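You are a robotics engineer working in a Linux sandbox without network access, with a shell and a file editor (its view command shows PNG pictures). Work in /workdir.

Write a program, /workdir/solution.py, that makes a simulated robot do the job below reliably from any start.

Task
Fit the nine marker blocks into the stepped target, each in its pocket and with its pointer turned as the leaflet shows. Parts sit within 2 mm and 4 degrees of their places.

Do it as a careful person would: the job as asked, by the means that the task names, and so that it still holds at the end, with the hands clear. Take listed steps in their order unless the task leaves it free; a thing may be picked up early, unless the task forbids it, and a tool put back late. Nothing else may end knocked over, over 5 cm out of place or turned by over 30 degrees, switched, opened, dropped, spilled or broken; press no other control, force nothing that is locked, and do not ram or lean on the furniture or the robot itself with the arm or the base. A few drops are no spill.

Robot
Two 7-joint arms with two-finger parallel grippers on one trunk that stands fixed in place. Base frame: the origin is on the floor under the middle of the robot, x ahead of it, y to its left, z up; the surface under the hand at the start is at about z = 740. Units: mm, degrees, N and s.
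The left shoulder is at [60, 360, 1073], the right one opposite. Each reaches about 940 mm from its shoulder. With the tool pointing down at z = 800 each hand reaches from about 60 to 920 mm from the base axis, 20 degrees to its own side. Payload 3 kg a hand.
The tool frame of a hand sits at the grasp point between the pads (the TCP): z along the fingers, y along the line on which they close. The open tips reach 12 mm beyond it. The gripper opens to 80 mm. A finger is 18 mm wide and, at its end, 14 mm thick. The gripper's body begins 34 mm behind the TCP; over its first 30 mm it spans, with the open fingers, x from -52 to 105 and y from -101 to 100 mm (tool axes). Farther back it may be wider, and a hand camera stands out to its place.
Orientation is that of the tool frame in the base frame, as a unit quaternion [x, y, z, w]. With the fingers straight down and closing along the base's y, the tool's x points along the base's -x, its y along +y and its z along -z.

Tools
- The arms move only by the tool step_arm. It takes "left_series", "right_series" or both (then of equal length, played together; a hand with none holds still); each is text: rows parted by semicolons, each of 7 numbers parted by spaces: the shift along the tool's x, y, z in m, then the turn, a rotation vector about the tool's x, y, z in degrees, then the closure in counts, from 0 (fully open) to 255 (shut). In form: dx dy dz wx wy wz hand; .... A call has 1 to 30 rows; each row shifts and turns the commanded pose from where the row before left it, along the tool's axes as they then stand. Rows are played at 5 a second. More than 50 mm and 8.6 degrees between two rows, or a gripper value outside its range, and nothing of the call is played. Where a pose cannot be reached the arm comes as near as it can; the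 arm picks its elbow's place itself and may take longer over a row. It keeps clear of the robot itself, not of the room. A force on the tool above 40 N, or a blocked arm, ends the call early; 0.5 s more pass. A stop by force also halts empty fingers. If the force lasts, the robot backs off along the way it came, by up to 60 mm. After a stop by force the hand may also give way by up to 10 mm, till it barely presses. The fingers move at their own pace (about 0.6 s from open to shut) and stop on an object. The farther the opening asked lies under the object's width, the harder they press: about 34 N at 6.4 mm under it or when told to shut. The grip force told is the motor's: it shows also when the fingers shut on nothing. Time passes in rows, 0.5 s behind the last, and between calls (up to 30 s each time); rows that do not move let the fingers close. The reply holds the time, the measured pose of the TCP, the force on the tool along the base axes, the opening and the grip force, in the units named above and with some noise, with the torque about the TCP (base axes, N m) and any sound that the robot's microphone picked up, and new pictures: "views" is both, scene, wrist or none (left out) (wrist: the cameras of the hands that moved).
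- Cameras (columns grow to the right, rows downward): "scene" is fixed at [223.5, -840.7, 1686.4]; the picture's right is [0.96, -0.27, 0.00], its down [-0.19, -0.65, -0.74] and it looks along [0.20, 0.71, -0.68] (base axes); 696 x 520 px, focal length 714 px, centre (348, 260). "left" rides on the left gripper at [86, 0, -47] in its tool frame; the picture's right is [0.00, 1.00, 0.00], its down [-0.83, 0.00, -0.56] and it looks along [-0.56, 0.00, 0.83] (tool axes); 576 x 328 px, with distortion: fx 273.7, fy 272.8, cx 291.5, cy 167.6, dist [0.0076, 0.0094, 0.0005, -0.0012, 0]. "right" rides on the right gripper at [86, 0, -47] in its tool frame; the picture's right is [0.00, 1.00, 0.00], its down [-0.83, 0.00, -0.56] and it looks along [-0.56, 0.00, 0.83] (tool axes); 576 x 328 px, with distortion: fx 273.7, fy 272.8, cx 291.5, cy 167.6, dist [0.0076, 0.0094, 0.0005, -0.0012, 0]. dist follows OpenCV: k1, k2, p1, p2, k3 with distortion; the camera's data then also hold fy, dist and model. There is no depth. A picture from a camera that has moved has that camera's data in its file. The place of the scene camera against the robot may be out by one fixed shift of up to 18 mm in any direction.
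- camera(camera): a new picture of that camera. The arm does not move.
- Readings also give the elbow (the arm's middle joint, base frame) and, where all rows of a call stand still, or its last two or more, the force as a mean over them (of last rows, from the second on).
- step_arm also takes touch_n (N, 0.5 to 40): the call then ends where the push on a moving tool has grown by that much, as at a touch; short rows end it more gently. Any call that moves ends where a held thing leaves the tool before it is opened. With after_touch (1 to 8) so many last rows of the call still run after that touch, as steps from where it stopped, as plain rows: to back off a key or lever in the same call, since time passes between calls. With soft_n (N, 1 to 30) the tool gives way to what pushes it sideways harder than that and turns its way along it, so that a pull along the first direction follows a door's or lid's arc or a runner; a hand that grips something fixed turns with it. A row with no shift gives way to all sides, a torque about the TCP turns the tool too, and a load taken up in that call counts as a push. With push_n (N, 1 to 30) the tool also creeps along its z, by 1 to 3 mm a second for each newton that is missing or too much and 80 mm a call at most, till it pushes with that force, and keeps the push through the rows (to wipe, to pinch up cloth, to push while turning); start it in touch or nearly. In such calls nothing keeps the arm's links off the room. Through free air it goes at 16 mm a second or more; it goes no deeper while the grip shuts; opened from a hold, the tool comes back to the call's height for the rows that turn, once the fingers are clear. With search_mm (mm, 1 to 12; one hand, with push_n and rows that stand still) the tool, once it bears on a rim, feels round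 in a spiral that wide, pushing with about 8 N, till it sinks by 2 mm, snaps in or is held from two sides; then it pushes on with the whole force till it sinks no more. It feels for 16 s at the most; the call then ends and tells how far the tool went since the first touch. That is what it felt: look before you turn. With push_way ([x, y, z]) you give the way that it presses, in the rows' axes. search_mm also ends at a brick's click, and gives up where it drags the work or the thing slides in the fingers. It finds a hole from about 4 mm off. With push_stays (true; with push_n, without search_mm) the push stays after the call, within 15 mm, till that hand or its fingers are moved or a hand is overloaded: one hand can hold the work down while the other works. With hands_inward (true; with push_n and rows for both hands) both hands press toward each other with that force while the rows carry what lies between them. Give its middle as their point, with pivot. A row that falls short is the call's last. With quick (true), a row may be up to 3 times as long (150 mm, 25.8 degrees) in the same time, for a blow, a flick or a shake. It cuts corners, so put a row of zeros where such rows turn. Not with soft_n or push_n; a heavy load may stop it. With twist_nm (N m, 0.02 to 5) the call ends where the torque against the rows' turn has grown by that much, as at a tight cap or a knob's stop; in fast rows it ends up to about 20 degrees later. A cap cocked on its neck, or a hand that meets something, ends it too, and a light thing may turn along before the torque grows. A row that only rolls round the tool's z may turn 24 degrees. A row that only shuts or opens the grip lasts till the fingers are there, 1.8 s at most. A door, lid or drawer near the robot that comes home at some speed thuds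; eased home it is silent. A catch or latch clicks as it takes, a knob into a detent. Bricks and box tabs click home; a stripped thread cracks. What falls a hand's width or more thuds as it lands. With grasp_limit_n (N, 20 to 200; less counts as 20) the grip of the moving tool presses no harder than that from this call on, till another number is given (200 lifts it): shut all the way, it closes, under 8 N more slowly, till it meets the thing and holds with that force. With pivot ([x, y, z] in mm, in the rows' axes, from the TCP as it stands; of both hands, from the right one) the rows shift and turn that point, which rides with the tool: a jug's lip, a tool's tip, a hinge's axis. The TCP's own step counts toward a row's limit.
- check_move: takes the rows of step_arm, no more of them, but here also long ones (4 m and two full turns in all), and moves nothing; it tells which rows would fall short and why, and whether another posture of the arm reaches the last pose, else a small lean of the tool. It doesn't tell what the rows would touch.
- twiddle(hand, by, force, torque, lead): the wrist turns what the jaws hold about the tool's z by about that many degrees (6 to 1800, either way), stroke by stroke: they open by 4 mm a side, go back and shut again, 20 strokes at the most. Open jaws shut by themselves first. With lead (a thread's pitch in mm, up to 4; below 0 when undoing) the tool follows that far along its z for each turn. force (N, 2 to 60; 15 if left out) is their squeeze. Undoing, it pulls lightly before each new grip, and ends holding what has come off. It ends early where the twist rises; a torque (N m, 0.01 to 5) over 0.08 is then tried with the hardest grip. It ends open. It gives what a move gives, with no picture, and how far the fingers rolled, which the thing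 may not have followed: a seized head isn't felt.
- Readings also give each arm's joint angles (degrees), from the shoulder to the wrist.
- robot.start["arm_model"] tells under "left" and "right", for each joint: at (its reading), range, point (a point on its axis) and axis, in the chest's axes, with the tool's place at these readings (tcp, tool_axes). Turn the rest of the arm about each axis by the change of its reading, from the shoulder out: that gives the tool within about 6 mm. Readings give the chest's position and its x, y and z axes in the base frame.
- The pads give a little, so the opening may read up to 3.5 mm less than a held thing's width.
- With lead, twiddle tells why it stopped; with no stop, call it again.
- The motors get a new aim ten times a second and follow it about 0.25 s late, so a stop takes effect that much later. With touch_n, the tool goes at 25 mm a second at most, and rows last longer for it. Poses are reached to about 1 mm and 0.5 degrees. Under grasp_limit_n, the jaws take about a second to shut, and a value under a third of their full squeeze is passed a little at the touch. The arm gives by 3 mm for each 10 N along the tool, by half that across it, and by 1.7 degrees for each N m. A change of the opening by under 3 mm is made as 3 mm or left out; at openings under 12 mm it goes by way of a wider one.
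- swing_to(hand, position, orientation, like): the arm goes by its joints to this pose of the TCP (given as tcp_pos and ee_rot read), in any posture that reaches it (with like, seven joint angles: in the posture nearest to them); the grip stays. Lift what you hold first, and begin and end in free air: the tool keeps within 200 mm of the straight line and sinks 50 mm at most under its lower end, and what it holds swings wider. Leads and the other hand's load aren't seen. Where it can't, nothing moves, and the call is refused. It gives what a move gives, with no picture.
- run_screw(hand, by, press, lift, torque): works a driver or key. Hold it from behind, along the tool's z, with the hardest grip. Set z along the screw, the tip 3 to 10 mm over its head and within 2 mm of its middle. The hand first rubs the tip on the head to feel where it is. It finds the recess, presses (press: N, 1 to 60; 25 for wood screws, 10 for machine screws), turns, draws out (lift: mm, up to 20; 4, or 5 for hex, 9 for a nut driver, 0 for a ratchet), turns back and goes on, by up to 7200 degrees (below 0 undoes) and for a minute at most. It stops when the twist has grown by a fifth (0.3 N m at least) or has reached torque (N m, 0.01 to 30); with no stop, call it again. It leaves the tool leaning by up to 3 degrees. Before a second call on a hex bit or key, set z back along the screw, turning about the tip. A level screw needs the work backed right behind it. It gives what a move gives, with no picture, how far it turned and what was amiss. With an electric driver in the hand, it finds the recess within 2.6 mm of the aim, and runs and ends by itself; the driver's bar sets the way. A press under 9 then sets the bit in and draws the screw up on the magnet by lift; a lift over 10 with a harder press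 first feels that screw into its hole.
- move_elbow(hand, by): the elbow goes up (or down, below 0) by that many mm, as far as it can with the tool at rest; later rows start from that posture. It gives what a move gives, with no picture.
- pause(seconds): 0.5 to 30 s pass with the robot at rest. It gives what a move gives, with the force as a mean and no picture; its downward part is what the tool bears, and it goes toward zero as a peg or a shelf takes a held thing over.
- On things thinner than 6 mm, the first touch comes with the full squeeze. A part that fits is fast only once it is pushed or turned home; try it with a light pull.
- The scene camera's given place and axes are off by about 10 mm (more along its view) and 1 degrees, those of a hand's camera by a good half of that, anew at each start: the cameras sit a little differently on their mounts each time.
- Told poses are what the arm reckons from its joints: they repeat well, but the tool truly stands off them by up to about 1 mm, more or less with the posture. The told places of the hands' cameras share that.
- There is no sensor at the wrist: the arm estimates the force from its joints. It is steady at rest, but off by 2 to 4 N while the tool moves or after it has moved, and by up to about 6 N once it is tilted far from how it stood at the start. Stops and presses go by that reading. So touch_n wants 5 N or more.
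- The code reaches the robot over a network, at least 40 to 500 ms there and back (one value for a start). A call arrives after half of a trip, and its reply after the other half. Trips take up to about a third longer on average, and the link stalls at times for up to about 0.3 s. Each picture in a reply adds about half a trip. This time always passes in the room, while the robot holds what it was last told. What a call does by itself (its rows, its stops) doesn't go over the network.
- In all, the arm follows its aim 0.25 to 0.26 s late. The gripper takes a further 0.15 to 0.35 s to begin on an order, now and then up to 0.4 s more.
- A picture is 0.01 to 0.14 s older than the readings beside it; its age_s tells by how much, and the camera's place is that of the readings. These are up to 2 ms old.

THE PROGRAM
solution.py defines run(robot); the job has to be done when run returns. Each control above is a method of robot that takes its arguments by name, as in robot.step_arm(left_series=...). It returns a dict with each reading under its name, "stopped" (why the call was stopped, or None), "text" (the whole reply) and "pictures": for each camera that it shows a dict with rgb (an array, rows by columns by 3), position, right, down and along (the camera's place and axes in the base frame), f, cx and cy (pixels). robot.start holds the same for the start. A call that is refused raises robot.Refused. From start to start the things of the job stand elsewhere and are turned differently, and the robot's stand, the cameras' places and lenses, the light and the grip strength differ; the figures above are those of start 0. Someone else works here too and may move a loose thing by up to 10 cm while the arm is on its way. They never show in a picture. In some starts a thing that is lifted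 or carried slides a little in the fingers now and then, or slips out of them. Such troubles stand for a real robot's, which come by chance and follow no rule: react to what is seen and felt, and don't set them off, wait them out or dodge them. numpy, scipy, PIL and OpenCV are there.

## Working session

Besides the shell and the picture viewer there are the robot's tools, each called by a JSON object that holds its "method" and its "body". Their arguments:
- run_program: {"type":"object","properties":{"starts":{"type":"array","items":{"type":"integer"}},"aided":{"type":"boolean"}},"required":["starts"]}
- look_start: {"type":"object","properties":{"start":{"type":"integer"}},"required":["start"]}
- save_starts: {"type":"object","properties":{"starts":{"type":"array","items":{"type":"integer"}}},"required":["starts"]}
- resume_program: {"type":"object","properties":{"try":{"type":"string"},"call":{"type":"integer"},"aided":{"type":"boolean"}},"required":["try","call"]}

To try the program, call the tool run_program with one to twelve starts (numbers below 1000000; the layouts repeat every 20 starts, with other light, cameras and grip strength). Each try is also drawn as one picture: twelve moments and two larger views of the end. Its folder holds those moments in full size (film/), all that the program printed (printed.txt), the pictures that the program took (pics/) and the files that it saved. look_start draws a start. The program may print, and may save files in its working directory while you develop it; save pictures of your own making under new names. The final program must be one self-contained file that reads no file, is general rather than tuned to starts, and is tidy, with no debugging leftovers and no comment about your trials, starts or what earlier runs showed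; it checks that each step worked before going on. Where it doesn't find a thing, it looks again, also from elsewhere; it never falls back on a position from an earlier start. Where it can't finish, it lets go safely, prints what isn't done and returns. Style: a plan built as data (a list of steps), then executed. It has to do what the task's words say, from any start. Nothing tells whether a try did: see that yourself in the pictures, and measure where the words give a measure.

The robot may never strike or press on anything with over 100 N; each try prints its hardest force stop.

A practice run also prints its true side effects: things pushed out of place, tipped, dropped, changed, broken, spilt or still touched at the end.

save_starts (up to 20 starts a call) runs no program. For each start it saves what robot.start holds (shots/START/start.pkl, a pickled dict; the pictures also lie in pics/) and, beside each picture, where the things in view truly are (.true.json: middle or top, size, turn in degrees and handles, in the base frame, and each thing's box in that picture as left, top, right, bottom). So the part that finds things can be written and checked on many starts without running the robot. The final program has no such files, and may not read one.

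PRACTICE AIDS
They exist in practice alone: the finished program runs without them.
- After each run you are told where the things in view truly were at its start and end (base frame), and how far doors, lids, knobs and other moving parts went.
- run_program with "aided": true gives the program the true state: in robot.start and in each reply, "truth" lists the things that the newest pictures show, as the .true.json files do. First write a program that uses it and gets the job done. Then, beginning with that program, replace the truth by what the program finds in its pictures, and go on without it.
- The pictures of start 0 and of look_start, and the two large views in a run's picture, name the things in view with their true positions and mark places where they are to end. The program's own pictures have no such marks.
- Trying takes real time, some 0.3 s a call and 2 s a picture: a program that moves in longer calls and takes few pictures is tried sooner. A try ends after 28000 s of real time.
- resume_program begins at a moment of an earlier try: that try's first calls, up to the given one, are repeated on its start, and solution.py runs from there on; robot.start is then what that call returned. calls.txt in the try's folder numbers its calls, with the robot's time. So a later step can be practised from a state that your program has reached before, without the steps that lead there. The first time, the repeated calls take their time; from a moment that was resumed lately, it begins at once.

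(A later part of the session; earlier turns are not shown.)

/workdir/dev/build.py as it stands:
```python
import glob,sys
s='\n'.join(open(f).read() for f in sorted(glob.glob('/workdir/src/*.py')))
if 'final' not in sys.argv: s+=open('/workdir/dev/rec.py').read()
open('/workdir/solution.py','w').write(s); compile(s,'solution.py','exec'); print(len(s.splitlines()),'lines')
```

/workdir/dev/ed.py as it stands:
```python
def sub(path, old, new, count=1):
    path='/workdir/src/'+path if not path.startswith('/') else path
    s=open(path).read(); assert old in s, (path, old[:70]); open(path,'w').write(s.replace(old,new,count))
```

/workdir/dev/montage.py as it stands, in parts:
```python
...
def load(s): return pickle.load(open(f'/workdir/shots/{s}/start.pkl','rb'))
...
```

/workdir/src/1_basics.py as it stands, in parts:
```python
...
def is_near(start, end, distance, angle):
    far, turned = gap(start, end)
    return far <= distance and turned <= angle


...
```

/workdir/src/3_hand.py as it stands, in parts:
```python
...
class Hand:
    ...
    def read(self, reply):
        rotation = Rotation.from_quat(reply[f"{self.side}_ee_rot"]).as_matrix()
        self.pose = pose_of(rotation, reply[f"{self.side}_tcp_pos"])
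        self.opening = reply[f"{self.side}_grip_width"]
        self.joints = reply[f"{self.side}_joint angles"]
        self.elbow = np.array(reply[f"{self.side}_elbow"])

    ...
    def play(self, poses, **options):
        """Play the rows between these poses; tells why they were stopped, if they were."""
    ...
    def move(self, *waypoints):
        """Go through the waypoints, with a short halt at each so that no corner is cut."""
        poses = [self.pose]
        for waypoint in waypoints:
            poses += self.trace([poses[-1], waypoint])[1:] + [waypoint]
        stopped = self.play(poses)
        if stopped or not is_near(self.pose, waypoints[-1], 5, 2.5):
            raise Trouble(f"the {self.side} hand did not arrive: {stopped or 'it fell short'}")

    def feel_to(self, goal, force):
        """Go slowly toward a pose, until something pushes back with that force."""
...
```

```bash
cd /workdir && python - <<'E'
import pickle
log=pickle.load(open('runs/010_start5/log.pkl','rb'))
for k in (136,137,138):
    n,kw,r=log[k]; print(k,n,str(kw)[:260]); print('\n'.join(l for l in r['text'].split('\n') if l.startswith('right') or 'stop' in l or 'short' in l)); print()
log=pickle.load(open('runs/010_start13/log.pkl','rb'))
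print('\n'.join(l for l in log[54][2]['text'].split('\n') if not l.startswith('left')))
E
grep -A14 "MOVE teal" runs/010_start13/trace.txt | cut -c1-150;  grep -A9 "MOVE red" runs/010_start13/trace.txt | cut -c1-150; grep -A5 "MOVE purple" runs/010_start13/trace.txt | cut -c1-150
```

```text
136 step_arm {'right_series': '0.001274 0.000162 0.004692 0.063378 -0.008178 -0.087546 255;0.001274 0.000169 0.004692 0.063370 -0.008277 -0.087543 255;0.001274 0.000176 0.004692 0.063361 -0.008376 -0.087540 255;0.001275 0.000183 0.004691 0.063352 -0.008475 -0.087537 255', 
right_tcp_pos: [712.3, 76.0, 794.4]
right_ee_rot: [-0.003, 0.99, -0.004, 0.142]
right_force: [-1.8, -3.0, 6.3]
right_torque: [0.01, -0.01, 0.13]
right_grip_width: 39.4
right_gripper_force: 21.2
right_joint angles: [49.0, 60.1, -19.2, 73.9, 9.8, 35.5, 33.3]
right_elbow: [286.0, -141.9, 1163.1]
right joints allow a turn about the tool's z of: [100.0, -270.0]

137 step_arm {'right_series': '0.000000 0.000000 -0.000000 -0.000000 -0.000000 0.000000 105;0.000000 0.000000 -0.000000 -0.000000 -0.000000 0.000000 105'}
right_tcp_pos: [712.3, 76.1, 794.5]
right_ee_rot: [-0.003, 0.99, -0.005, 0.142]
right_force: [-0.1, -1.4, -0.6]
right_mean force: [-0.11, -1.45, -0.46]
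right_torque: [0.05, -0.16, 0.18]
right_grip_width: 47.5
right_gripper_force: 0.0
right_joint angles: [49.0, 60.1, -19.2, 73.9, 9.7, 35.5, 33.3]
right_elbow: [285.0, -142.1, 1163.1]
right joints allow a turn about the tool's z of: [100.0, -270.0]

138 step_arm {'right_series': '-0.006324 -0.000242 -0.021592 -0.000000 0.000000 0.000000 105;-0.006324 -0.000242 -0.021592 -0.000000 0.000000 0.000000 105;-0.000000 0.000000 0.000000 -0.000000 0.000000 0.000000 105'}
right_tcp_pos: [712.4, 75.5, 834.0]
right_ee_rot: [-0.004, 0.99, -0.004, 0.142]
right_force: [-0.8, -0.3, -0.9]
right_torque: [0.05, -0.22, 0.05]
right_grip_width: 47.5
right_gripper_force: 0.1
right_joint angles: [49.6, 55.5, -19.8, 75.9, 9.0, 38.0, 33.0]
right_elbow: [278.2, -146.1, 1188.0]
right joints allow a turn about the tool's z of: [100.0, -270.0]

time_s: 111.5
right_tcp_pos: [818.2, -14.6, 811.0]
right_ee_rot: [0.984, -0.003, 0.18, -0.004]
right_force: [-0.6, -1.8, 0.3]
right_mean force: [-2.74, -1.35, 5.26]
right_torque: [0.34, 0.0, 0.04]
right_grip_width: 39.2
right_gripper_force: 29.2
right_joint angles: [8.0, 70.6, 31.6, 56.7, -52.0, 45.4, -131.0]
right_elbow: [372.1, -272.0, 1112.1]
right joints allow a turn about the tool's z of: [270.0, -80.0]
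the right tool went since the first touch: [-1.5, -0.6, -8.4]
chest position: [0.1, -0.1, 1073.0]
chest axes: [[1.0, 0.0, 0.0], [0.0, 1.0, 0.0], [0.0, 0.0, 1.0]]
stopped in row 2 (right hand): it sank and bears again, or is held from two sides; the commanded pose is now the measured one
 43    88 MOVE teal right from [562.6 -218.4 763.9 -28.8 0.5] to [818.8 -15.7 807.4 89.5 0.1] yaws 61 179 lean -22 [0 -2 -9] 0  [1 28 20 118 -29 55 -2
 44    88   observe 1 teal [0.4 1.8 0.4 0.0 -0.6 -0.2]
 46    93     feel 8.0 [0.1 -0.3 0.2] [-0.1 -0.4 0.1] [-0.9, 0.1, 0.0] 
 50    98   held teal [-0.07 0.32 -0.35 -0.28 0.76 -0.36] 1.00/94 w 39.2
 52   104   held teal [-0.27 0.03 0.13 -0.13 -0.01 0.07] 0.99/93 w 39.2
 52   104   fit_target [1.45 -0.12 1.10 0.07 0.40 1.09] 0.78/120
 53   106     feel 8.0 [-0.1 1.0 -0.1] [0.2 0.1 0.6] [0.0, -0.1, -1.8] 
 54   108     feel 12.0 [-0.4 0.2 12.9] [0.2 -0.5 0.1] [-0.9, 0.0, -1.1] touch
 55   112   STOP stopped in row 2 (right hand): it sank and bears again, or is held from two sides; the commanded pose is now the measured one
 55   112     SEARCH [-1.3 -0.3 -8.4] ['stopped in row 2 (right hand): it sank and bears again, or is held from two sides; the commanded pose is now t
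 58   115   observe 2 teal [0.0 0.0 -0.0 0.0 0.0 0.0] seated; green [2.9 -3.0 -0.0 -0.2 0.3 0.1]
 62   129   move_elbow left [-4 42 36 102 -36 68 -8] [10 37 20 103 -25 64 -15] [-0.2 -0.2 -0.5 0.1 0.1 0.1] 
 62   129 MOVE red left from [582.5 119.7 764.0 31.2 0.4] to [819.4 54.3 807.6 -90.5 0.1] yaws -59 -181 lean -22 [0 2 -9] 0  [10 37 20 103 -25 64 -15]
 63   129   observe 2 red [1.6 -1.1 0.6 0.2 -0.5 0.1]
 65   134     feel 8.0 [0.2 -0.9 1.2] [0.1 -0.2 -0.1] [0.2, -0.1, 1.2] 
 62   129 MOVE red left from [582.5 119.7 764.0 31.2 0.4] to [819.4 54.3 807.6 -90.5 0.1] yaws -59 -181 lean -22 [0 2 -9] 0  [10 37 20 103 -25 64 -15]
 63   129   observe 2 red [1.6 -1.1 0.6 0.2 -0.5 0.1]
 65   134     feel 8.0 [0.2 -0.9 1.2] [0.1 -0.2 -0.1] [0.2, -0.1, 1.2] 
 69   139   held red [-0.01 0.19 1.44 0.21 -0.48 0.13] 1.00/104 w 39.2
 71   144   held red [-0.14 0.09 0.03 0.09 -0.24 0.12] 1.00/104 w 39.2
 71   144   fit_target [1.84 0.59 1.10 0.71 0.35 0.30] 0.80/97
 72   147     feel 8.0 [-0.1 -0.3 -0.0] [-0.2 0.3 0.5] [0.2, 0.5, 0.8] 
 73   149     feel 12.0 [-1.2 -1.0 11.7] [-0.1 0.1 0.1] [-0.2, -0.1, 1.0] touch
 74   152   STOP stopped in row 2 (left hand): it sank and bears again, or is held from two sides; the commanded pose is now the measured one
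 74   152     SEARCH [-0.8 1.3 -8.0] ['stopped in row 2 (left hand): it sank and bears again, or is held from two sides; the commanded pose is now the
146   284 MOVE purple left from [836.9 214.1 764.6 34.9 0.6] to [706.7 -14.6 775.6 179.5 0.1] yaws -145 -1 lean 0 [0 0 -12] 0  [4 67 14 49 -15 66 -129
147   284   observe 1 purple [-0.2 1.1 -0.9 -0.2 1.2 -0.2]
149   291 MOVE purple left from [836.2 214.9 763.7 34.7 1.1] to [765.3 264.9 764.1 89.5 0.1] yaws -55 -1 lean 22 [0 -2 -9] 0 ASIDE [-1 56 13 75 11 37 
150   291   observe 3 purple [0.3 0.5 -0.1 -0.5 -1.1 -0.1]
152   295     feel 8.0 [0.1 -0.5 -0.2] [0.1 -0.0 -0.0] [-0.5, -1.4, 1.9] 
156   300   held purple [-0.51 0.03 -1.11 -0.28 -0.84 0.70] 0.92/38 w 39.2
158   304   held purple [-0.08 0.17 -0.11 0.39 -1.55 -0.79] 0.89/38 w 39.2
158   304 Traceback (most recent call last):
```

```bash
cd /workdir && python - <<'E'
exec(open('/workdir/dev/ed.py').read())
sub('3_hand.py','''        stopped = self.play(poses)
        if stopped or not is_near(self.pose, waypoints[-1], 5, 2.5):
''','''        stopped = self.play(poses)
        if not stopped and is_near(self.pose, goal, 10, 3) and not is_near(self.pose, goal, 3, 2):
            stopped = self.play([self.pose, goal, goal])
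        if stopped or not is_near(self.pose, goal, 5, 2.5):
''')
sub('3_hand.py','''        poses = [self.pose]
        for waypoint in waypoints:
''','''        poses, goal = [self.pose], waypoints[-1]
        for waypoint in waypoints:
''')
E
echo "dict(seed=1,p=0.8,each=1,most=7,near=105)" > dev/DROPS; python dev/build.py
```

```text
1586 lines
```

{"method": "run_program", "body": {"starts": [7,10], "aided": true}}

```text
start 7: the program ran to its end; ended at 344 s after 231 calls; force stops 0; side effects: none; picture: runs/011_start7/film.png
truly, at the start (base frame, mm): marker block middle [624.0, -182.0, 752.0], turned -84.0 degrees; marker block middle [552.0, 208.0, 752.0], turned 139.0 degrees; marker block middle [411.0, 235.0, 752.0], turned -77.0 degrees; marker block middle [453.0, -182.0, 752.0], turned -76.0 degrees; marker block middle [422.0, 91.0, 752.0], turned 32.0 degrees; marker block middle [393.0, 162.0, 752.0], turned 61.0 degrees; marker block middle [361.0, -28.0, 752.0], turned -144.0 degrees; marker block middle [446.0, -114.0, 752.0], turned -165.0 degrees; marker block middle [455.0, -257.0, 752.0], turned 62.0 degrees; marker tin middle [494.0, 347.0, 752.0], turned -95.0 degrees; pocket camera middle [585.0, 347.0, 754.0], turned -86.0 degrees; green plug middle [499.0, -374.0, 747.0], turned -90.0 degrees; brown mailer right inner wall middle [438.0, 437.0, 741.0], turned to 0.0 degrees (shut 90.0, open 0.0); brown mailer right wall top middle [438.0, 465.0, 741.0], turned to -0.0 degrees (shut 90.0, open 0.0); brown mailer right outer wall middle [438.0, 493.0, 741.0], turned to -0.0 degrees (shut 90.0, open 0.0); leaflet middle [824.0, 4.0, 873.0], turned -91.0 degrees
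truly, at the end (base frame, mm): marker block middle [624.0, -182.0, 752.0], turned -84.0 degrees; marker block middle [552.0, 208.0, 752.0], turned 139.0 degrees; marker block middle [411.0, 235.0, 752.0], turned -77.0 degrees; marker block middle [453.0, -182.0, 752.0], turned -76.0 degrees; marker block middle [361.0, -28.0, 752.0], turned -144.0 degrees; marker block middle [430.0, -98.0, 752.0], turned -149.0 degrees; marker block middle [620.0, -64.0, 796.0], turned 0.0 degrees; brown mailer right outer wall middle [438.0, 493.0, 741.0], turned to -0.0 degrees (shut 90.0, open 0.0); brown mailer right wall top middle [438.0, 465.0, 741.0], turned to -0.0 degrees (shut 90.0, open 0.0); brown mailer middle [438.0, 615.0, 741.0], turned -90.0 degrees; brown mailer right inner wall middle [438.0, 437.0, 741.0], turned to 0.0 degrees (shut 90.0, open 0.0); brown mailer right back ear middle [513.0, 500.0, 741.0], turned to 0.0 degrees (shut 90.0, open 0.0); brown mailer back wall middle [515.0, 615.0, 741.0], turned to -0.0 degrees (shut 90.0, open 0.0); green plug middle [499.0, -374.0, 747.0], turned -90.0 degrees; marker tin middle [494.0, 347.0, 752.0], turned -95.0 degrees; brown mailer right lid wing middle [592.0, 509.0, 741.0], turned to 0.0 degrees (shut 90.0, open 0.0)
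truly, parts that move: brown mailer right inner wall turns from 90 (shut) to 0 (open) degrees: 0 at the start, 0 to 0 on the way, 0 at the end; brown mailer right wall top turns from 90 (shut) to 0 (open) degrees: -0 at the start, -0 to -0 on the way, -0 at the end; brown mailer right outer wall turns from 90 (shut) to 0 (open) degrees: -0 at the start, -0 to -0 on the way, -0 at the end; brown mailer right front ear turns from 90 (shut) to 0 (open) degrees: -0 at the start, -0 to -0 on the way, -0 at the end; brown mailer front wall turns from 90 (shut) to 0 (open) degrees: 0 at the start, 0 to 0 on the way, 0 at the end; brown mailer right back ear turns from 90 (shut) to 0 (open) degrees: 0 at the start, 0 to 0 on the way, 0 at the end; brown mailer back wall turns from 90 (shut) to 0 (open) degrees: -0 at the start, -0 to -0 on the way, -0 at the end; brown mailer right lid wing turns from 90 (shut) to 0 (open) degrees: 0 at the start, 0 to 0 on the way, 0 at the end
 did not arrive: it fell short
fit the purple block: the right hand did not arrive: it fell short
fit the purple block: the right hand did not arrive: it fell short
fit the purple block: the right hand did not arrive: it fell short
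fit the orange block: the right hand did not arrive: it fell short
fit the orange block: the right hand did not arrive: it fell short
fit the orange block: the right hand did not arrive: it fell short
fit the orange block: the right hand did not arrive: it fell short
fit the orange block: the right hand did not arrive: it fell short
fit the orange block: the right hand did not arrive: it fell short
fit the orange block: the right hand did not arrive: it fell short
fit the orange block: the right hand did not arrive: it fell short
fit the green block: the right hand did not arrive: it fell short
fit the green block: the right hand did not arrive: it fell short
fit the green block: the right hand did not arrive: it fell short
fit the green block: the right hand did not arrive: it fell short
fit the green block: the right hand did not arrive: it fell short
fit the green block: the right hand did not arrive: it fell short
fit the green block: the right hand did not arrive: it fell short
fit the green block: the right hand did not arrive: it fell short
check every block: the right hand did not arrive: it fell short
check every block: the right hand did not arrive: it fell short
check every block: the right hand did not arrive: it fell short
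check every block: the right hand did not arrive: it fell short
check every block: the right hand did not arrive: it fell short
check every block: the right hand did not arrive: it fell short
check every block: the right hand did not arrive: it fell short
check every block: the right hand did not arrive: it fell short
take the hands clear: the right hand did not arrive: it fell short
take the hands clear: the right hand did not arrive: it fell short
take the hands clear: the right hand did not arrive: it fell short
take the hands clear: the right hand did not arrive: it fell short
take the hands clear: the right hand did not arrive: it fell short
take the hands clear: the right hand did not arrive: it fell short
take the hands clear: the right hand did not arrive: it fell short
take the hands clear: the right hand did not arrive: it fell short
Not done: take the hands clear; fit the red block; fit the pink block; fit the brown block; fit the blue block
real 312 s, cpu 26 s, robot 344 s, calls 232

start 10: the program ran to its end; ended at 671 s after 425 calls; force stops 0; side effects: none; picture: runs/011_start10/film.png
truly, at the start (base frame, mm): marker block middle [313.0, -213.0, 752.0], turned 168.0 degrees; marker block middle [561.0, 162.0, 752.0], turned -158.0 degrees; marker block middle [376.0, 83.0, 752.0], turned -70.0 degrees; marker block middle [377.0, -138.0, 752.0], turned 111.0 degrees; marker block middle [508.0, 231.0, 752.0], turned -111.0 degrees; marker block middle [425.0, 178.0, 752.0], turned -62.0 degrees; marker block middle [279.0, 45.0, 752.0], turned 166.0 degrees; marker block middle [303.0, -46.0, 752.0], turned 45.0 degrees; marker block middle [449.0, -231.0, 752.0], turned 146.0 degrees; pocket camera middle [535.0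, 346.0, 754.0], turned -86.0 degrees; green plug middle [449.0, -374.0, 747.0], turned -90.0 degrees; green plug middle [449.0, -426.0, 747.0], turned -90.0 degrees; marker tin middle [444.0, 347.0, 752.0], turned -95.0 degrees; leaflet middle [760.0, -36.0, 873.0], turned -103.0 degrees; red plug middle [447.0, -479.0, 747.0], turned -90.0 degrees; green lead middle [349.0, -400.0, 743.0]
truly, at the end (base frame, mm): marker block middle [458.0, 75.0, 764.0], turned 0.0 degrees; marker block middle [458.0, 5.0, 764.0], turned -90.0 degrees; marker block middle [458.0, -65.0, 764.0], turned 90.0 degrees; marker block middle [514.0, 75.0, 780.0], turned 180.0 degrees; marker block middle [514.0, 5.0, 780.0], turned 90.0 degrees; marker block middle [515.0, -65.0, 780.0], turned 0.0 degrees; marker block middle [570.0, 75.0, 796.0], turned -90.0 degrees; marker block middle [570.0, 5.0, 796.0], turned -180.0 degrees; marker block middle [570.0, -65.0, 796.0], turned 0.0 degrees; red lead middle [349.0, -505.0, 743.0]; red plug middle [447.0, -531.0, 747.0], turned -90.0 degrees; red plug middle [447.0, -479.0, 747.0], turned -90.0 degrees; green plug middle [449.0, -426.0, 747.0], turned -90.0 degrees; green lead middle [349.0, -400.0, 743.0]; green plug middle [449.0, -374.0, 747.0], turned -90.0 degrees; marker tin middle [444.0, 347.0, 752.0], turned -95.0 degrees
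truly, parts that move: brown mailer right outer wall turns from 90 (shut) to 0 (open) degrees: -0 at the start, -0 to -0 on the way, -0 at the end; brown mailer right wall top turns from 90 (shut) to 0 (open) degrees: -0 at the start, -0 to -0 on the way, -0 at the end; brown mailer right inner wall turns from 90 (shut) to 0 (open) degrees: 0 at the start, 0 to 0 on the way, 0 at the end; brown mailer right back ear turns from 90 (shut) to 0 (open) degrees: 0 at the start, 0 to 0 on the way, 0 at the end; brown mailer back wall turns from 90 (shut) to 0 (open) degrees: -0 at the start, -0 to -0 on the way, -0 at the end; brown mailer right lid wing turns from 90 (shut) to 0 (open) degrees: 0 at the start, 0 to 0 on the way, 0 at the end; brown mailer right front ear turns from 90 (shut) to 0 (open) degrees: -0 at the start, -0 to -0 on the way, -0 at the end
fit the teal block: test drop
fit the red block: test drop
fit the brown block: test drop
fit the yellow block: test drop
fit the purple block: test drop
fit the orange block: test drop
fit the green block: test drop
All nine blocks are in their pockets.
real 715 s, cpu 44 s, robot 671 s, calls 426
```

```bash
cd /workdir && grep -E "TESTDROP|EXAMINE|MOVE|SEEK|outlines|SHORT|LOST|swing|SEARCH|PRINT" runs/011_start7/trace.txt | cut -c1-250 | head -24; echo;  grep -E "TESTDROP|EXAMINE|MOVE|SEEK|outlines|SHORT|LOST|swing|SEARCH|UNSURE" runs/011_start10/trace.txt | cut -c1-200
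```

```text
 45    79 MOVE teal right from [454.2 -258.9 763.9 151.6 1.2] to [620.1 -65.8 808.1 90.0 0.1] yaws 62 -0 lean 0 [0 0 -12] 0  [14 8 1 156 1 15 -48] 0.1s
 54    93 TESTDROP [620.2 -66.3 853.0 -179.9 179.7]
 54    93 PRINT fit the teal block: test drop
 67   109   outlines 3 [619.9 -64.2 805.6 90.1 2.5] 0.4s
 67   109 EXAMINE teal [631 -64 764] [620.1 -65.8 808.1 90.0 0.1] []
 72   122 MOVE red left from [444.8 -113.2 764.2 -75.5 0.6] to [620.1 4.2 808.1 -90.0 0.1] yaws 14 -0 lean 0 [0 0 -12] 0  [43 31 8 114 -7 34 70] 0.1s
 76   128 MOVE red left from [445.3 -115.4 765.0 -75.2 0.3] to [620.1 4.2 808.1 -90.0 0.1] yaws -75 -90 lean 0 [0 0 -12] 0  [38 32 13 113 -12 36 -16] 0.0s
 82   136 PRINT fit the red block: the left hand did not arrive: stopped in row 3 (left hand): the held thing left the tool; the commanded pose is now the measured one
 98   162   outlines 3 [475.7 -112.7 760.1 -163.2 88.9] 0.4s
 98   162 EXAMINE red [472 -125 764] [475.7 -112.7 760.1 -163.2 88.9] [([473.0, -125.0, 760.0], -147.0, 90)]
100   169 MOVE red right from [475.7 -112.7 760.1 -163.2 88.9] to [428.2 -98.3 770.1 -150.0 24.1] yaws 77 30 lean 50 [6 0 -15] 0 ASIDE [19 29 20 118 -35 73 -14] 0.3s
106   177 PRINT fit the red block: the right hand did not arrive: stopped in row 3 (right hand): the held thing left the tool; the commanded pose is now the measured one
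120   197   outlines 3 [469.2 -113.2 769.2 59.1 35.4] 0.5s
120   197 EXAMINE red [471 -108 764] [475.4 -100.8 749.6 59.1 144.6] [([472.0, -107.0, 761.0], 60.0, 145)]
124   208 MOVE red left from [475.4 -100.8 749.6 59.1 144.6] to [360.0 -125.4 760.0 15.9 90.1] yaws -119 -120 lean -40 [-3 0 -18] 0 ASIDE [28 35 21 109 -11 39 -65] 0.4s
141   240 MOVE red right from [359.5 -125.0 760.9 130.5 90.2] to [428.2 -98.3 770.1 -150.0 24.1] yaws 60 30 lean 50 [6 0 -15] 0 ASIDE [18 20 25 133 -20 70 -2] 0.3s
151   257   SHORT [47 30 -9 157 0 -33 10] ['right hand out of reach, approached as far as the arm can: row 11 (row 11: joint 6 at its end (1 is at the shoulder); short by 4.0 mm and 0.0 degrees)']
155   265   SHORT [162 5 -136 161 -50 -6 48] ['right hand out of reach, approached as far as the arm can: row 3 (row 3: joint 1 at its end (1 is at the shoulder); short by 14.0 mm and 0.0 degrees)']
155   265 PRINT fit the red block: the right hand did not arrive: it fell short
156   266   SHORT [165 5 -139 161 -50 -6 47] ['right hand out of reach, approached as far as the arm can: row 1 (row 1: joint 1 at its end (1 is at the shoulder); short by 24.0 mm and 0.0 degrees)']
156   266 PRINT fit the red block: the right hand did not arrive: it fell short
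157   267   SHORT [165 5 -139 161 -50 -6 47] ['right hand out of reach, approached as far as the arm can: row 1 (row 1: joint 1 at its end (1 is at the shoulder); short by 24.0 mm and 0.0 degrees)']
157   267 PRINT fit the red block: the right hand did not arrive: it fell short
158   268   SHORT [165 5 -139 161 -50 -6 47] ['right hand out of reach, approached as far as the arm can: row 1 (row 1: joint 1 at its end (1 is at the shoulder); short by 24.0 mm and 0.0 degrees)']

 46    72 MOVE teal right from [449.2 -231.1 764.2 -123.4 0.8] to [570.2 -64.9 808.0 89.9 0.1] yaws 147 -0 lean 0 [0 0 -12] 0  [14 9 4 153 -4 18 -125] 0.1s
 55    87 TESTDROP [567.5 -68.2 851.6 -176.6 179.7]
 68   101   outlines 3 [570.7 -65.1 805.7 -179.6 2.8] 0.4s
 68   101 EXAMINE teal [582 -64 764] [570.2 -64.9 808.0 89.9 0.1] []
 71   110 MOVE red left from [302.5 -46.3 764.1 135.4 0.3] to [570.3 5.1 808.0 -90.1 0.1] yaws -135 -0 lean 0 [0 0 -12] 0  [40 16 17 142 -13 23 -66] 0.1s
 80   125 TESTDROP [570.5 4.9 853.8 179.7 179.7]
 89   137 EXAMINE red [550 -318 764] NO []
100   154   outlines 3 [570.0 5.3 806.9 179.8 2.8] 0.5s
100   154 EXAMINE red [581 5 764] [570.3 5.1 808.0 -90.1 0.1] []
104   165 MOVE pink right from [280.0 44.0 764.8 -103.7 0.3] to [570.4 75.1 808.1 -0.1 0.1] yaws -14 90 lean 0 [0 0 -12] 0  [20 19 37 143 -28 25 95] 0.1s
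121   193 MOVE brown left from [425.2 177.4 763.8 28.5 0.2] to [514.2 -64.8 792.1 89.9 0.1] yaws -61 -0 lean 0 [0 0 -12] 0  [15 8 10 154 -4 17 -32] 0.1s
130   206 TESTDROP [510.9 -56.3 836.9 178.1 179.6]
147   230   outlines 3 [516.8 -63.8 796.5 177.1 14.0] 0.4s
147   230 EXAMINE brown [522 -62 764] [516.8 -63.8 796.5 85.4 14.0] [([514.0, -61.0, 789.0], -2.0, 21)]
151   240 MOVE brown left from [516.8 -63.8 796.5 85.4 14.0] to [514.2 -64.8 792.1 89.9 0.1] yaws -5 -0 lean 8 [0 -1 -11] 0  [25 36 23 102 -26 55 57] 0.1s
171   272 MOVE blue right from [508.5 230.2 764.7 -21.0 0.4] to [514.3 5.2 792.1 179.9 0.1] yaws 159 -0 lean 0 [0 0 -12] 0  [35 55 25 76 -26 55 -94] 0.1s
189   303 MOVE yellow left from [377.1 -138.8 764.7 -159.5 1.1] to [514.4 75.2 792.2 -90.1 0.1] yaws -69 -0 lean 0 [0 0 -12] 0  [36 31 22 118 -17 34 -0] 0.1s
198   315 TESTDROP [456.3 -15.0 832.7 150.7 179.5]
214   337   outlines 3 [455.6 -15.2 784.2 -29.1 5.1] 0.4s
214   337 EXAMINE yellow [459 -16 764] [455.6 -15.2 784.2 -118.8 5.1] [([456.0, -15.0, 773.0], 150.0, 0)]
218   347 MOVE yellow left from [455.6 -15.2 784.2 -118.8 5.1] to [514.4 75.2 792.2 -90.1 0.1] yaws -29 -0 lean 0 [0 0 -12] 0  [20 23 23 128 -27 31 36] 0.1s
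237   376 MOVE purple right from [376.7 83.4 764.7 19.3 0.1] to [458.2 -64.7 776.2 179.9 0.1] yaws 19 180 lean -8 [-1 0 -11] 0  [37 26 16 123 -5 39 36] 0.1s
246   387 TESTDROP [412.4 18.0 824.1 -88.9 172.8]
261   408   outlines 3 [335.1 11.2 761.3 46.5 4.0] 0.3s
261   408 EXAMINE purple [334 11 764] [336.7 10.6 737.3 46.5 176.0] [([335.0, 11.0, 752.0], -134.0, 180)]
264   413 MOVE purple left from [336.7 10.6 737.3 46.5 176.0] to [350.6 5.5 759.0 89.9 108.1] yaws -43 -0 lean 40 [0 -3 -18] 0 ASIDE [24 31 28 119 -10 71 16] 1.4s
277   431   observe 0 purple LOST
279   444   swing_to left [108 45 -144 150 26 71 -54] [-30 -36 -1 152 -1 65 -30] [-0.1 -0.5 0.2 -0.0 0.0 0.0] 
292   461   outlines 3 [340.3 6.1 758.9 89.5 88.7] 0.6s
292   461 EXAMINE purple [328 7 764] [340.3 6.1 758.9 89.5 88.7] [([327.0, 6.0, 760.0], -90.0, 90)]
297   474 MOVE purple left from [340.3 6.1 758.9 89.5 88.7] to [341.7 5.5 767.7 89.9 12.1] yaws -1 -0 lean 40 [0 7 -16] 0 ASIDE [-116 -30 156 119 40 81 13] 0.6s
298   474   observe 0 purple UNSURE
314   503 MOVE purple right from [340.4 6.3 764.1 -0.2 0.2] to [458.2 -64.7 776.2 179.9 0.1] yaws 180 -0 lean 0 [0 0 -12] 0  [46 14 6 145 -3 21 -125] 0.1s
331   532 MOVE orange left from [561.5 162.9 764.4 -68.6 0.6] to [458.3 5.3 776.2 -0.1 0.1] yaws -69 -0 lean 8 [1 0 -11] 0  [4 22 16 133 -2 20 -49] 0.1s
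340   543 TESTDROP [524.9 108.8 847.1 134.9 171.4]
353   558   outlines 3 [530.6 278.4 762.7 67.7 3.6] 0.3s
353   558 EXAMINE orange [527 272 764] [530.6 278.4 762.7 -112.3 3.6] [([530.0, 278.0, 752.0], 158.0, 4)]
355   561 MOVE orange left from [530.6 278.4 762.7 -112.3 3.6] to [458.3 5.3 776.2 -0.1 0.1] yaws -112 -0 lean 0 [0 0 -12] 0  [-8 16 16 144 -9 17 -96] 0.0s
373   590 MOVE green left from [313.9 -212.7 764.2 -101.7 0.2] to [458.4 75.3 776.3 89.9 0.1] yaws -192 -0 lean 0 [0 0 -12] 0  [46 36 21 110 -19 38 -114] 0.1s
383   606 TESTDROP [451.2 60.8 820.7 171.1 179.8]
397   620   outlines 3 [444.2 65.3 781.4 71.2 4.8] 0.4s
397   620 EXAMINE green [447 65 764] [444.2 65.3 781.4 71.2 4.8] [([444.0, 65.0, 773.0], -18.0, 0)]
401   631 MOVE green right from [444.2 65.3 781.4 71.2 4.8] to [339.4 75.5 764.1 29.9 0.1] yaws 71 30 lean -8 [-1 0 -11] 0 ASIDE [36 27 14 117 -20 44 -6] 0.4s
407   644 MOVE green left from [444.0 65.6 785.3 71.9 0.4] to [458.4 75.3 776.3 89.9 0.1] yaws -18 -0 lean 22 [0 -2 -9] 0  [2 15 27 143 -83 11 90] 0.1s
```

```bash
cd /workdir && sed -n '/MOVE red left from .444.8/,/row 1 (row 1/p' runs/011_start7/trace.txt | cut -c1-190 | head -64; python - <<'E'
import pickle
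log=pickle.load(open('/workdir/runs/011_start7/log.pkl','rb'))
for k in (78,79,80,81,103,104,105,150,151,152,153,154):
    n,kw,r=log[k]; s='left' if k<100 else 'right'
    print(k,n,len(kw.get(s+'_series','').split(';')),[r.get(s+x) for x in('_tcp_pos','_ee_rot','_grip_width','_gripper_force','_joint angles')], [l for l in r['text'].split('\n') if 'sound' in l or 'heard' in l])
E
```

```text
 72   122 MOVE red left from [444.8 -113.2 764.2 -75.5 0.6] to [620.1 4.2 808.1 -90.0 0.1] yaws 14 -0 lean 0 [0 0 -12] 0  [43 31 8 114 -7 34 70] 0.1s
 73   122   observe 3 red [2.3 -0.0 0.7 0.2 0.4 0.4]
 76   128   move_elbow left [27 35 24 113 -23 37 -8] [38 32 13 113 -12 36 -16] [0.2 0.2 -0.3 0.1 -0.1 -0.0] 
 76   128 MOVE red left from [445.3 -115.4 765.0 -75.2 0.3] to [620.1 4.2 808.1 -90.0 0.1] yaws -75 -90 lean 0 [0 0 -12] 0  [38 32 13 113 -12 36 -16] 0.0s
 77   128   observe 3 red [-0.3 0.3 -0.1 -0.4 -0.7 -0.1]; green [2.0 -2.8 0.3 0.6 -0.1 0.3]
 79   132     feel 8.0 [0.3 0.3 -0.1] [-0.1 -0.1 -0.2] [-0.5, 0.5, 0.7] 
 82   136   STOP stopped in row 3 (left hand): the held thing left the tool; the commanded pose is now the measured one
 82   136 PRINT fit the red block: the left hand did not arrive: stopped in row 3 (left hand): the held thing left the tool; the commanded pose is now the measured one
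 86   146   move_elbow right [9 -44 -35 150 -25 70 -9] [-13 -38 -16 151 -11 66 -21] [0.0 0.3 0.1 -0.0 -0.0 0.0] 
 89   150 look_at right [446 -114 764] 330.0 0 [430.8 -110.6 1012.1 -180.0 160.0]
 92   153 look_at right [472 -125 764] 200.0 0 [487.6 -120.8 886.7 179.9 160.0]
 95   156 look_at right [472 -125 764] 200.0 70 [473.8 -108.9 886.3 -110.0 160.0]
 98   162 look_at right [472 -125 764] 200.0 -70 [481.7 -139.3 886.4 110.1 159.9]
 98   162   outlines 3 [475.7 -112.7 760.1 -163.2 88.9] 0.4s
 98   162 EXAMINE red [472 -125 764] [475.7 -112.7 760.1 -163.2 88.9] [([473.0, -125.0, 760.0], -147.0, 90)]
100   169 MOVE red right from [475.7 -112.7 760.1 -163.2 88.9] to [428.2 -98.3 770.1 -150.0 24.1] yaws 77 30 lean 50 [6 0 -15] 0 ASIDE [19 29 20 118 -35 73 -14] 0.3s
101   169   observe 2 red UNSURE
103   173     feel 8.0 [0.3 -1.0 -0.2] [0.2 -0.0 0.3] [3.6, -0.9, 0.6] 
106   177   STOP stopped in row 3 (right hand): the held thing left the tool; the commanded pose is now the measured one
106   177 PRINT fit the red block: the right hand did not arrive: stopped in row 3 (right hand): the held thing left the tool; the commanded pose is now the measured one
111   184 look_at right [472 -120 764] 330.0 0 [456.5 -116.3 1011.9 180.0 160.0]
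114   187 look_at right [471 -108 764] 200.0 0 [486.6 -102.7 886.3 180.0 160.1]
117   191 look_at right [471 -108 764] 200.0 70 [472.6 -91.1 886.5 -110.0 160.0]
120   197 look_at right [471 -108 764] 200.0 -70 [480.4 -120.5 886.6 110.0 159.9]
120   197   outlines 3 [469.2 -113.2 769.2 59.1 35.4] 0.5s
120   197 EXAMINE red [471 -108 764] [475.4 -100.8 749.6 59.1 144.6] [([472.0, -107.0, 761.0], 60.0, 145)]
122   203   move_elbow left [-12 -38 -17 151 -12 66 -21] [-24 -37 -6 152 -4 65 -27] [-0.2 -0.4 -0.1 -0.0 0.0 0.0] 
124   208 MOVE red left from [475.4 -100.8 749.6 59.1 144.6] to [360.0 -125.4 760.0 15.9 90.1] yaws -119 -120 lean -40 [-3 0 -18] 0 ASIDE [28 35 21 109 -11 39 -65] 0.4s
125   208   observe 3 red [0.2 0.2 -1.8 -1.9 -0.6 -0.9]
127   213     feel 8.0 [0.3 -0.2 0.6] [0.1 0.0 0.1] [-1.2, 0.4, -0.1] 
131   217   held red [0.21 -0.51 -0.31 -0.51 0.19 0.96] 0.84/38 w 39.5
133   220   held red [-0.44 0.16 1.19 0.27 -3.09 -0.65] 1.00/56 w 39.5
133   220   observe 2 
134   224     feel 8.0 [0.2 -0.5 10.1] [0.2 -0.4 -0.0] [-2.1, -3.6, -1.4] touch
137   227   observe 3 red [0.9 -0.6 0.1 0.1 -0.1 -0.5]
139   236   move_elbow right [-9 -38 -20 151 -13 66 -20] [-19 -37 -11 152 -7 65 -25] [-0.2 0.1 0.1 0.0 -0.0 0.0] 
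141   240 MOVE red right from [359.5 -125.0 760.9 130.5 90.2] to [428.2 -98.3 770.1 -150.0 24.1] yaws 60 30 lean 50 [6 0 -15] 0 ASIDE [18 20 25 133 -20 70 -2] 0.3s
142   240   observe 1 red UNSURE
144   244     feel 8.0 [-1.1 0.2 -0.2] [0.0 0.0 0.2] [3.0, -2.9, 0.7] 
148   248   held red [-1.80 0.54 1.00 -0.35 0.04 -0.09] 1.00/41 w 39.8
150   253   held red [0.02 -0.09 -0.41 0.01 0.45 0.00] 0.80/40 w 39.8
150   253   observe 4 
151   257   SHORT [47 30 -9 157 0 -33 10] ['right hand out of reach, approached as far as the arm can: row 11 (row 11: joint 6 at its end (1 is at the shoulder); short by 4.0 mm and 0.0 degr
151   257     feel 8.0 [-0.1 -0.3 9.7] [-0.1 0.0 -0.0] [3.9, -2.4, -0.3] touch
154   260   observe 5 red [-2.6 0.1 -5.1 18.7 18.8 89.4]
155   265   SHORT [162 5 -136 161 -50 -6 48] ['right hand out of reach, approached as far as the arm can: row 3 (row 3: joint 1 at its end (1 is at the shoulder); short by 14.0 mm and 0.0 de
155   265 PRINT fit the red block: the right hand did not arrive: it fell short
156   266   SHORT [165 5 -139 161 -50 -6 47] ['right hand out of reach, approached as far as the arm can: row 1 (row 1: joint 1 at its end (1 is at the shoulder); short by 24.0 mm and 0.0 de
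78 step_arm 7 [[445.8, -114.7, 764.8], [0.609, 0.793, -0.005, 0.006], 50.1, 0.1, [39.1, 39.8, 11.2, 111.8, -14.1, 28.8, -14.8]] []
79 step_arm 2 [[446.0, -114.5, 764.8], [0.609, 0.793, -0.004, 0.007], 39.2, 20.9, [39.1, 39.8, 11.2, 111.8, -14.2, 28.8, -14.9]] []
80 step_arm 2 [[446.0, -114.5, 764.8], [0.609, 0.793, -0.004, 0.007], 39.2, 21.3, [39.1, 39.8, 11.2, 111.8, -14.2, 28.8, -14.9]] []
81 step_arm 3 [[445.8, -114.4, 824.5], [0.609, 0.793, -0.004, 0.007], 0.0, 16.4, [37.3, 32.2, 13.5, 114.0, -12.2, 34.3, -16.2]] []
103 step_arm 2 [[473.8, -121.2, 774.9], [-0.582, 0.742, -0.222, -0.249], 39.8, 20.7, [20.4, 36.3, 18.2, 116.3, -38.7, 67.5, -10.3]] []
104 step_arm 2 [[473.7, -121.2, 774.9], [-0.582, 0.742, -0.222, -0.249], 39.8, 21.0, [20.4, 36.3, 18.2, 116.3, -38.7, 67.5, -10.3]] []
105 step_arm 3 [[471.5, -120.5, 834.5], [-0.582, 0.742, -0.222, -0.247], 0.0, 15.8, [19.3, 28.4, 20.2, 118.6, -35.1, 71.7, -13.7]] []
150 step_arm 12 [[412.1, -108.3, 768.8], [-0.251, 0.941, 0.057, 0.221], 39.8, 20.7, [46.9, 30.0, -9.3, 157.4, 0.1, -33.1, 10.0]] []
151 step_arm 2 [[411.8, -108.6, 768.3], [-0.251, 0.941, 0.056, 0.221], 46.8, 0.0, [46.9, 30.1, -9.3, 157.4, 0.0, -33.2, 10.0]] []
152 step_arm 3 [[411.7, -109.7, 813.0], [-0.251, 0.941, 0.057, 0.22], 46.8, 0.1, [48.6, 19.5, -10.9, 161.2, 1.5, -26.4, 7.8]] []
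153 camera 1 [None, None, None, None, None] []
154 step_arm 20 [[411.7, -109.0, 911.3], [-0.251, 0.941, 0.056, 0.221], 46.8, 0.1, [161.9, 5.0, -136.2, 161.1, -50.3, -6.2, 47.7]] []
```

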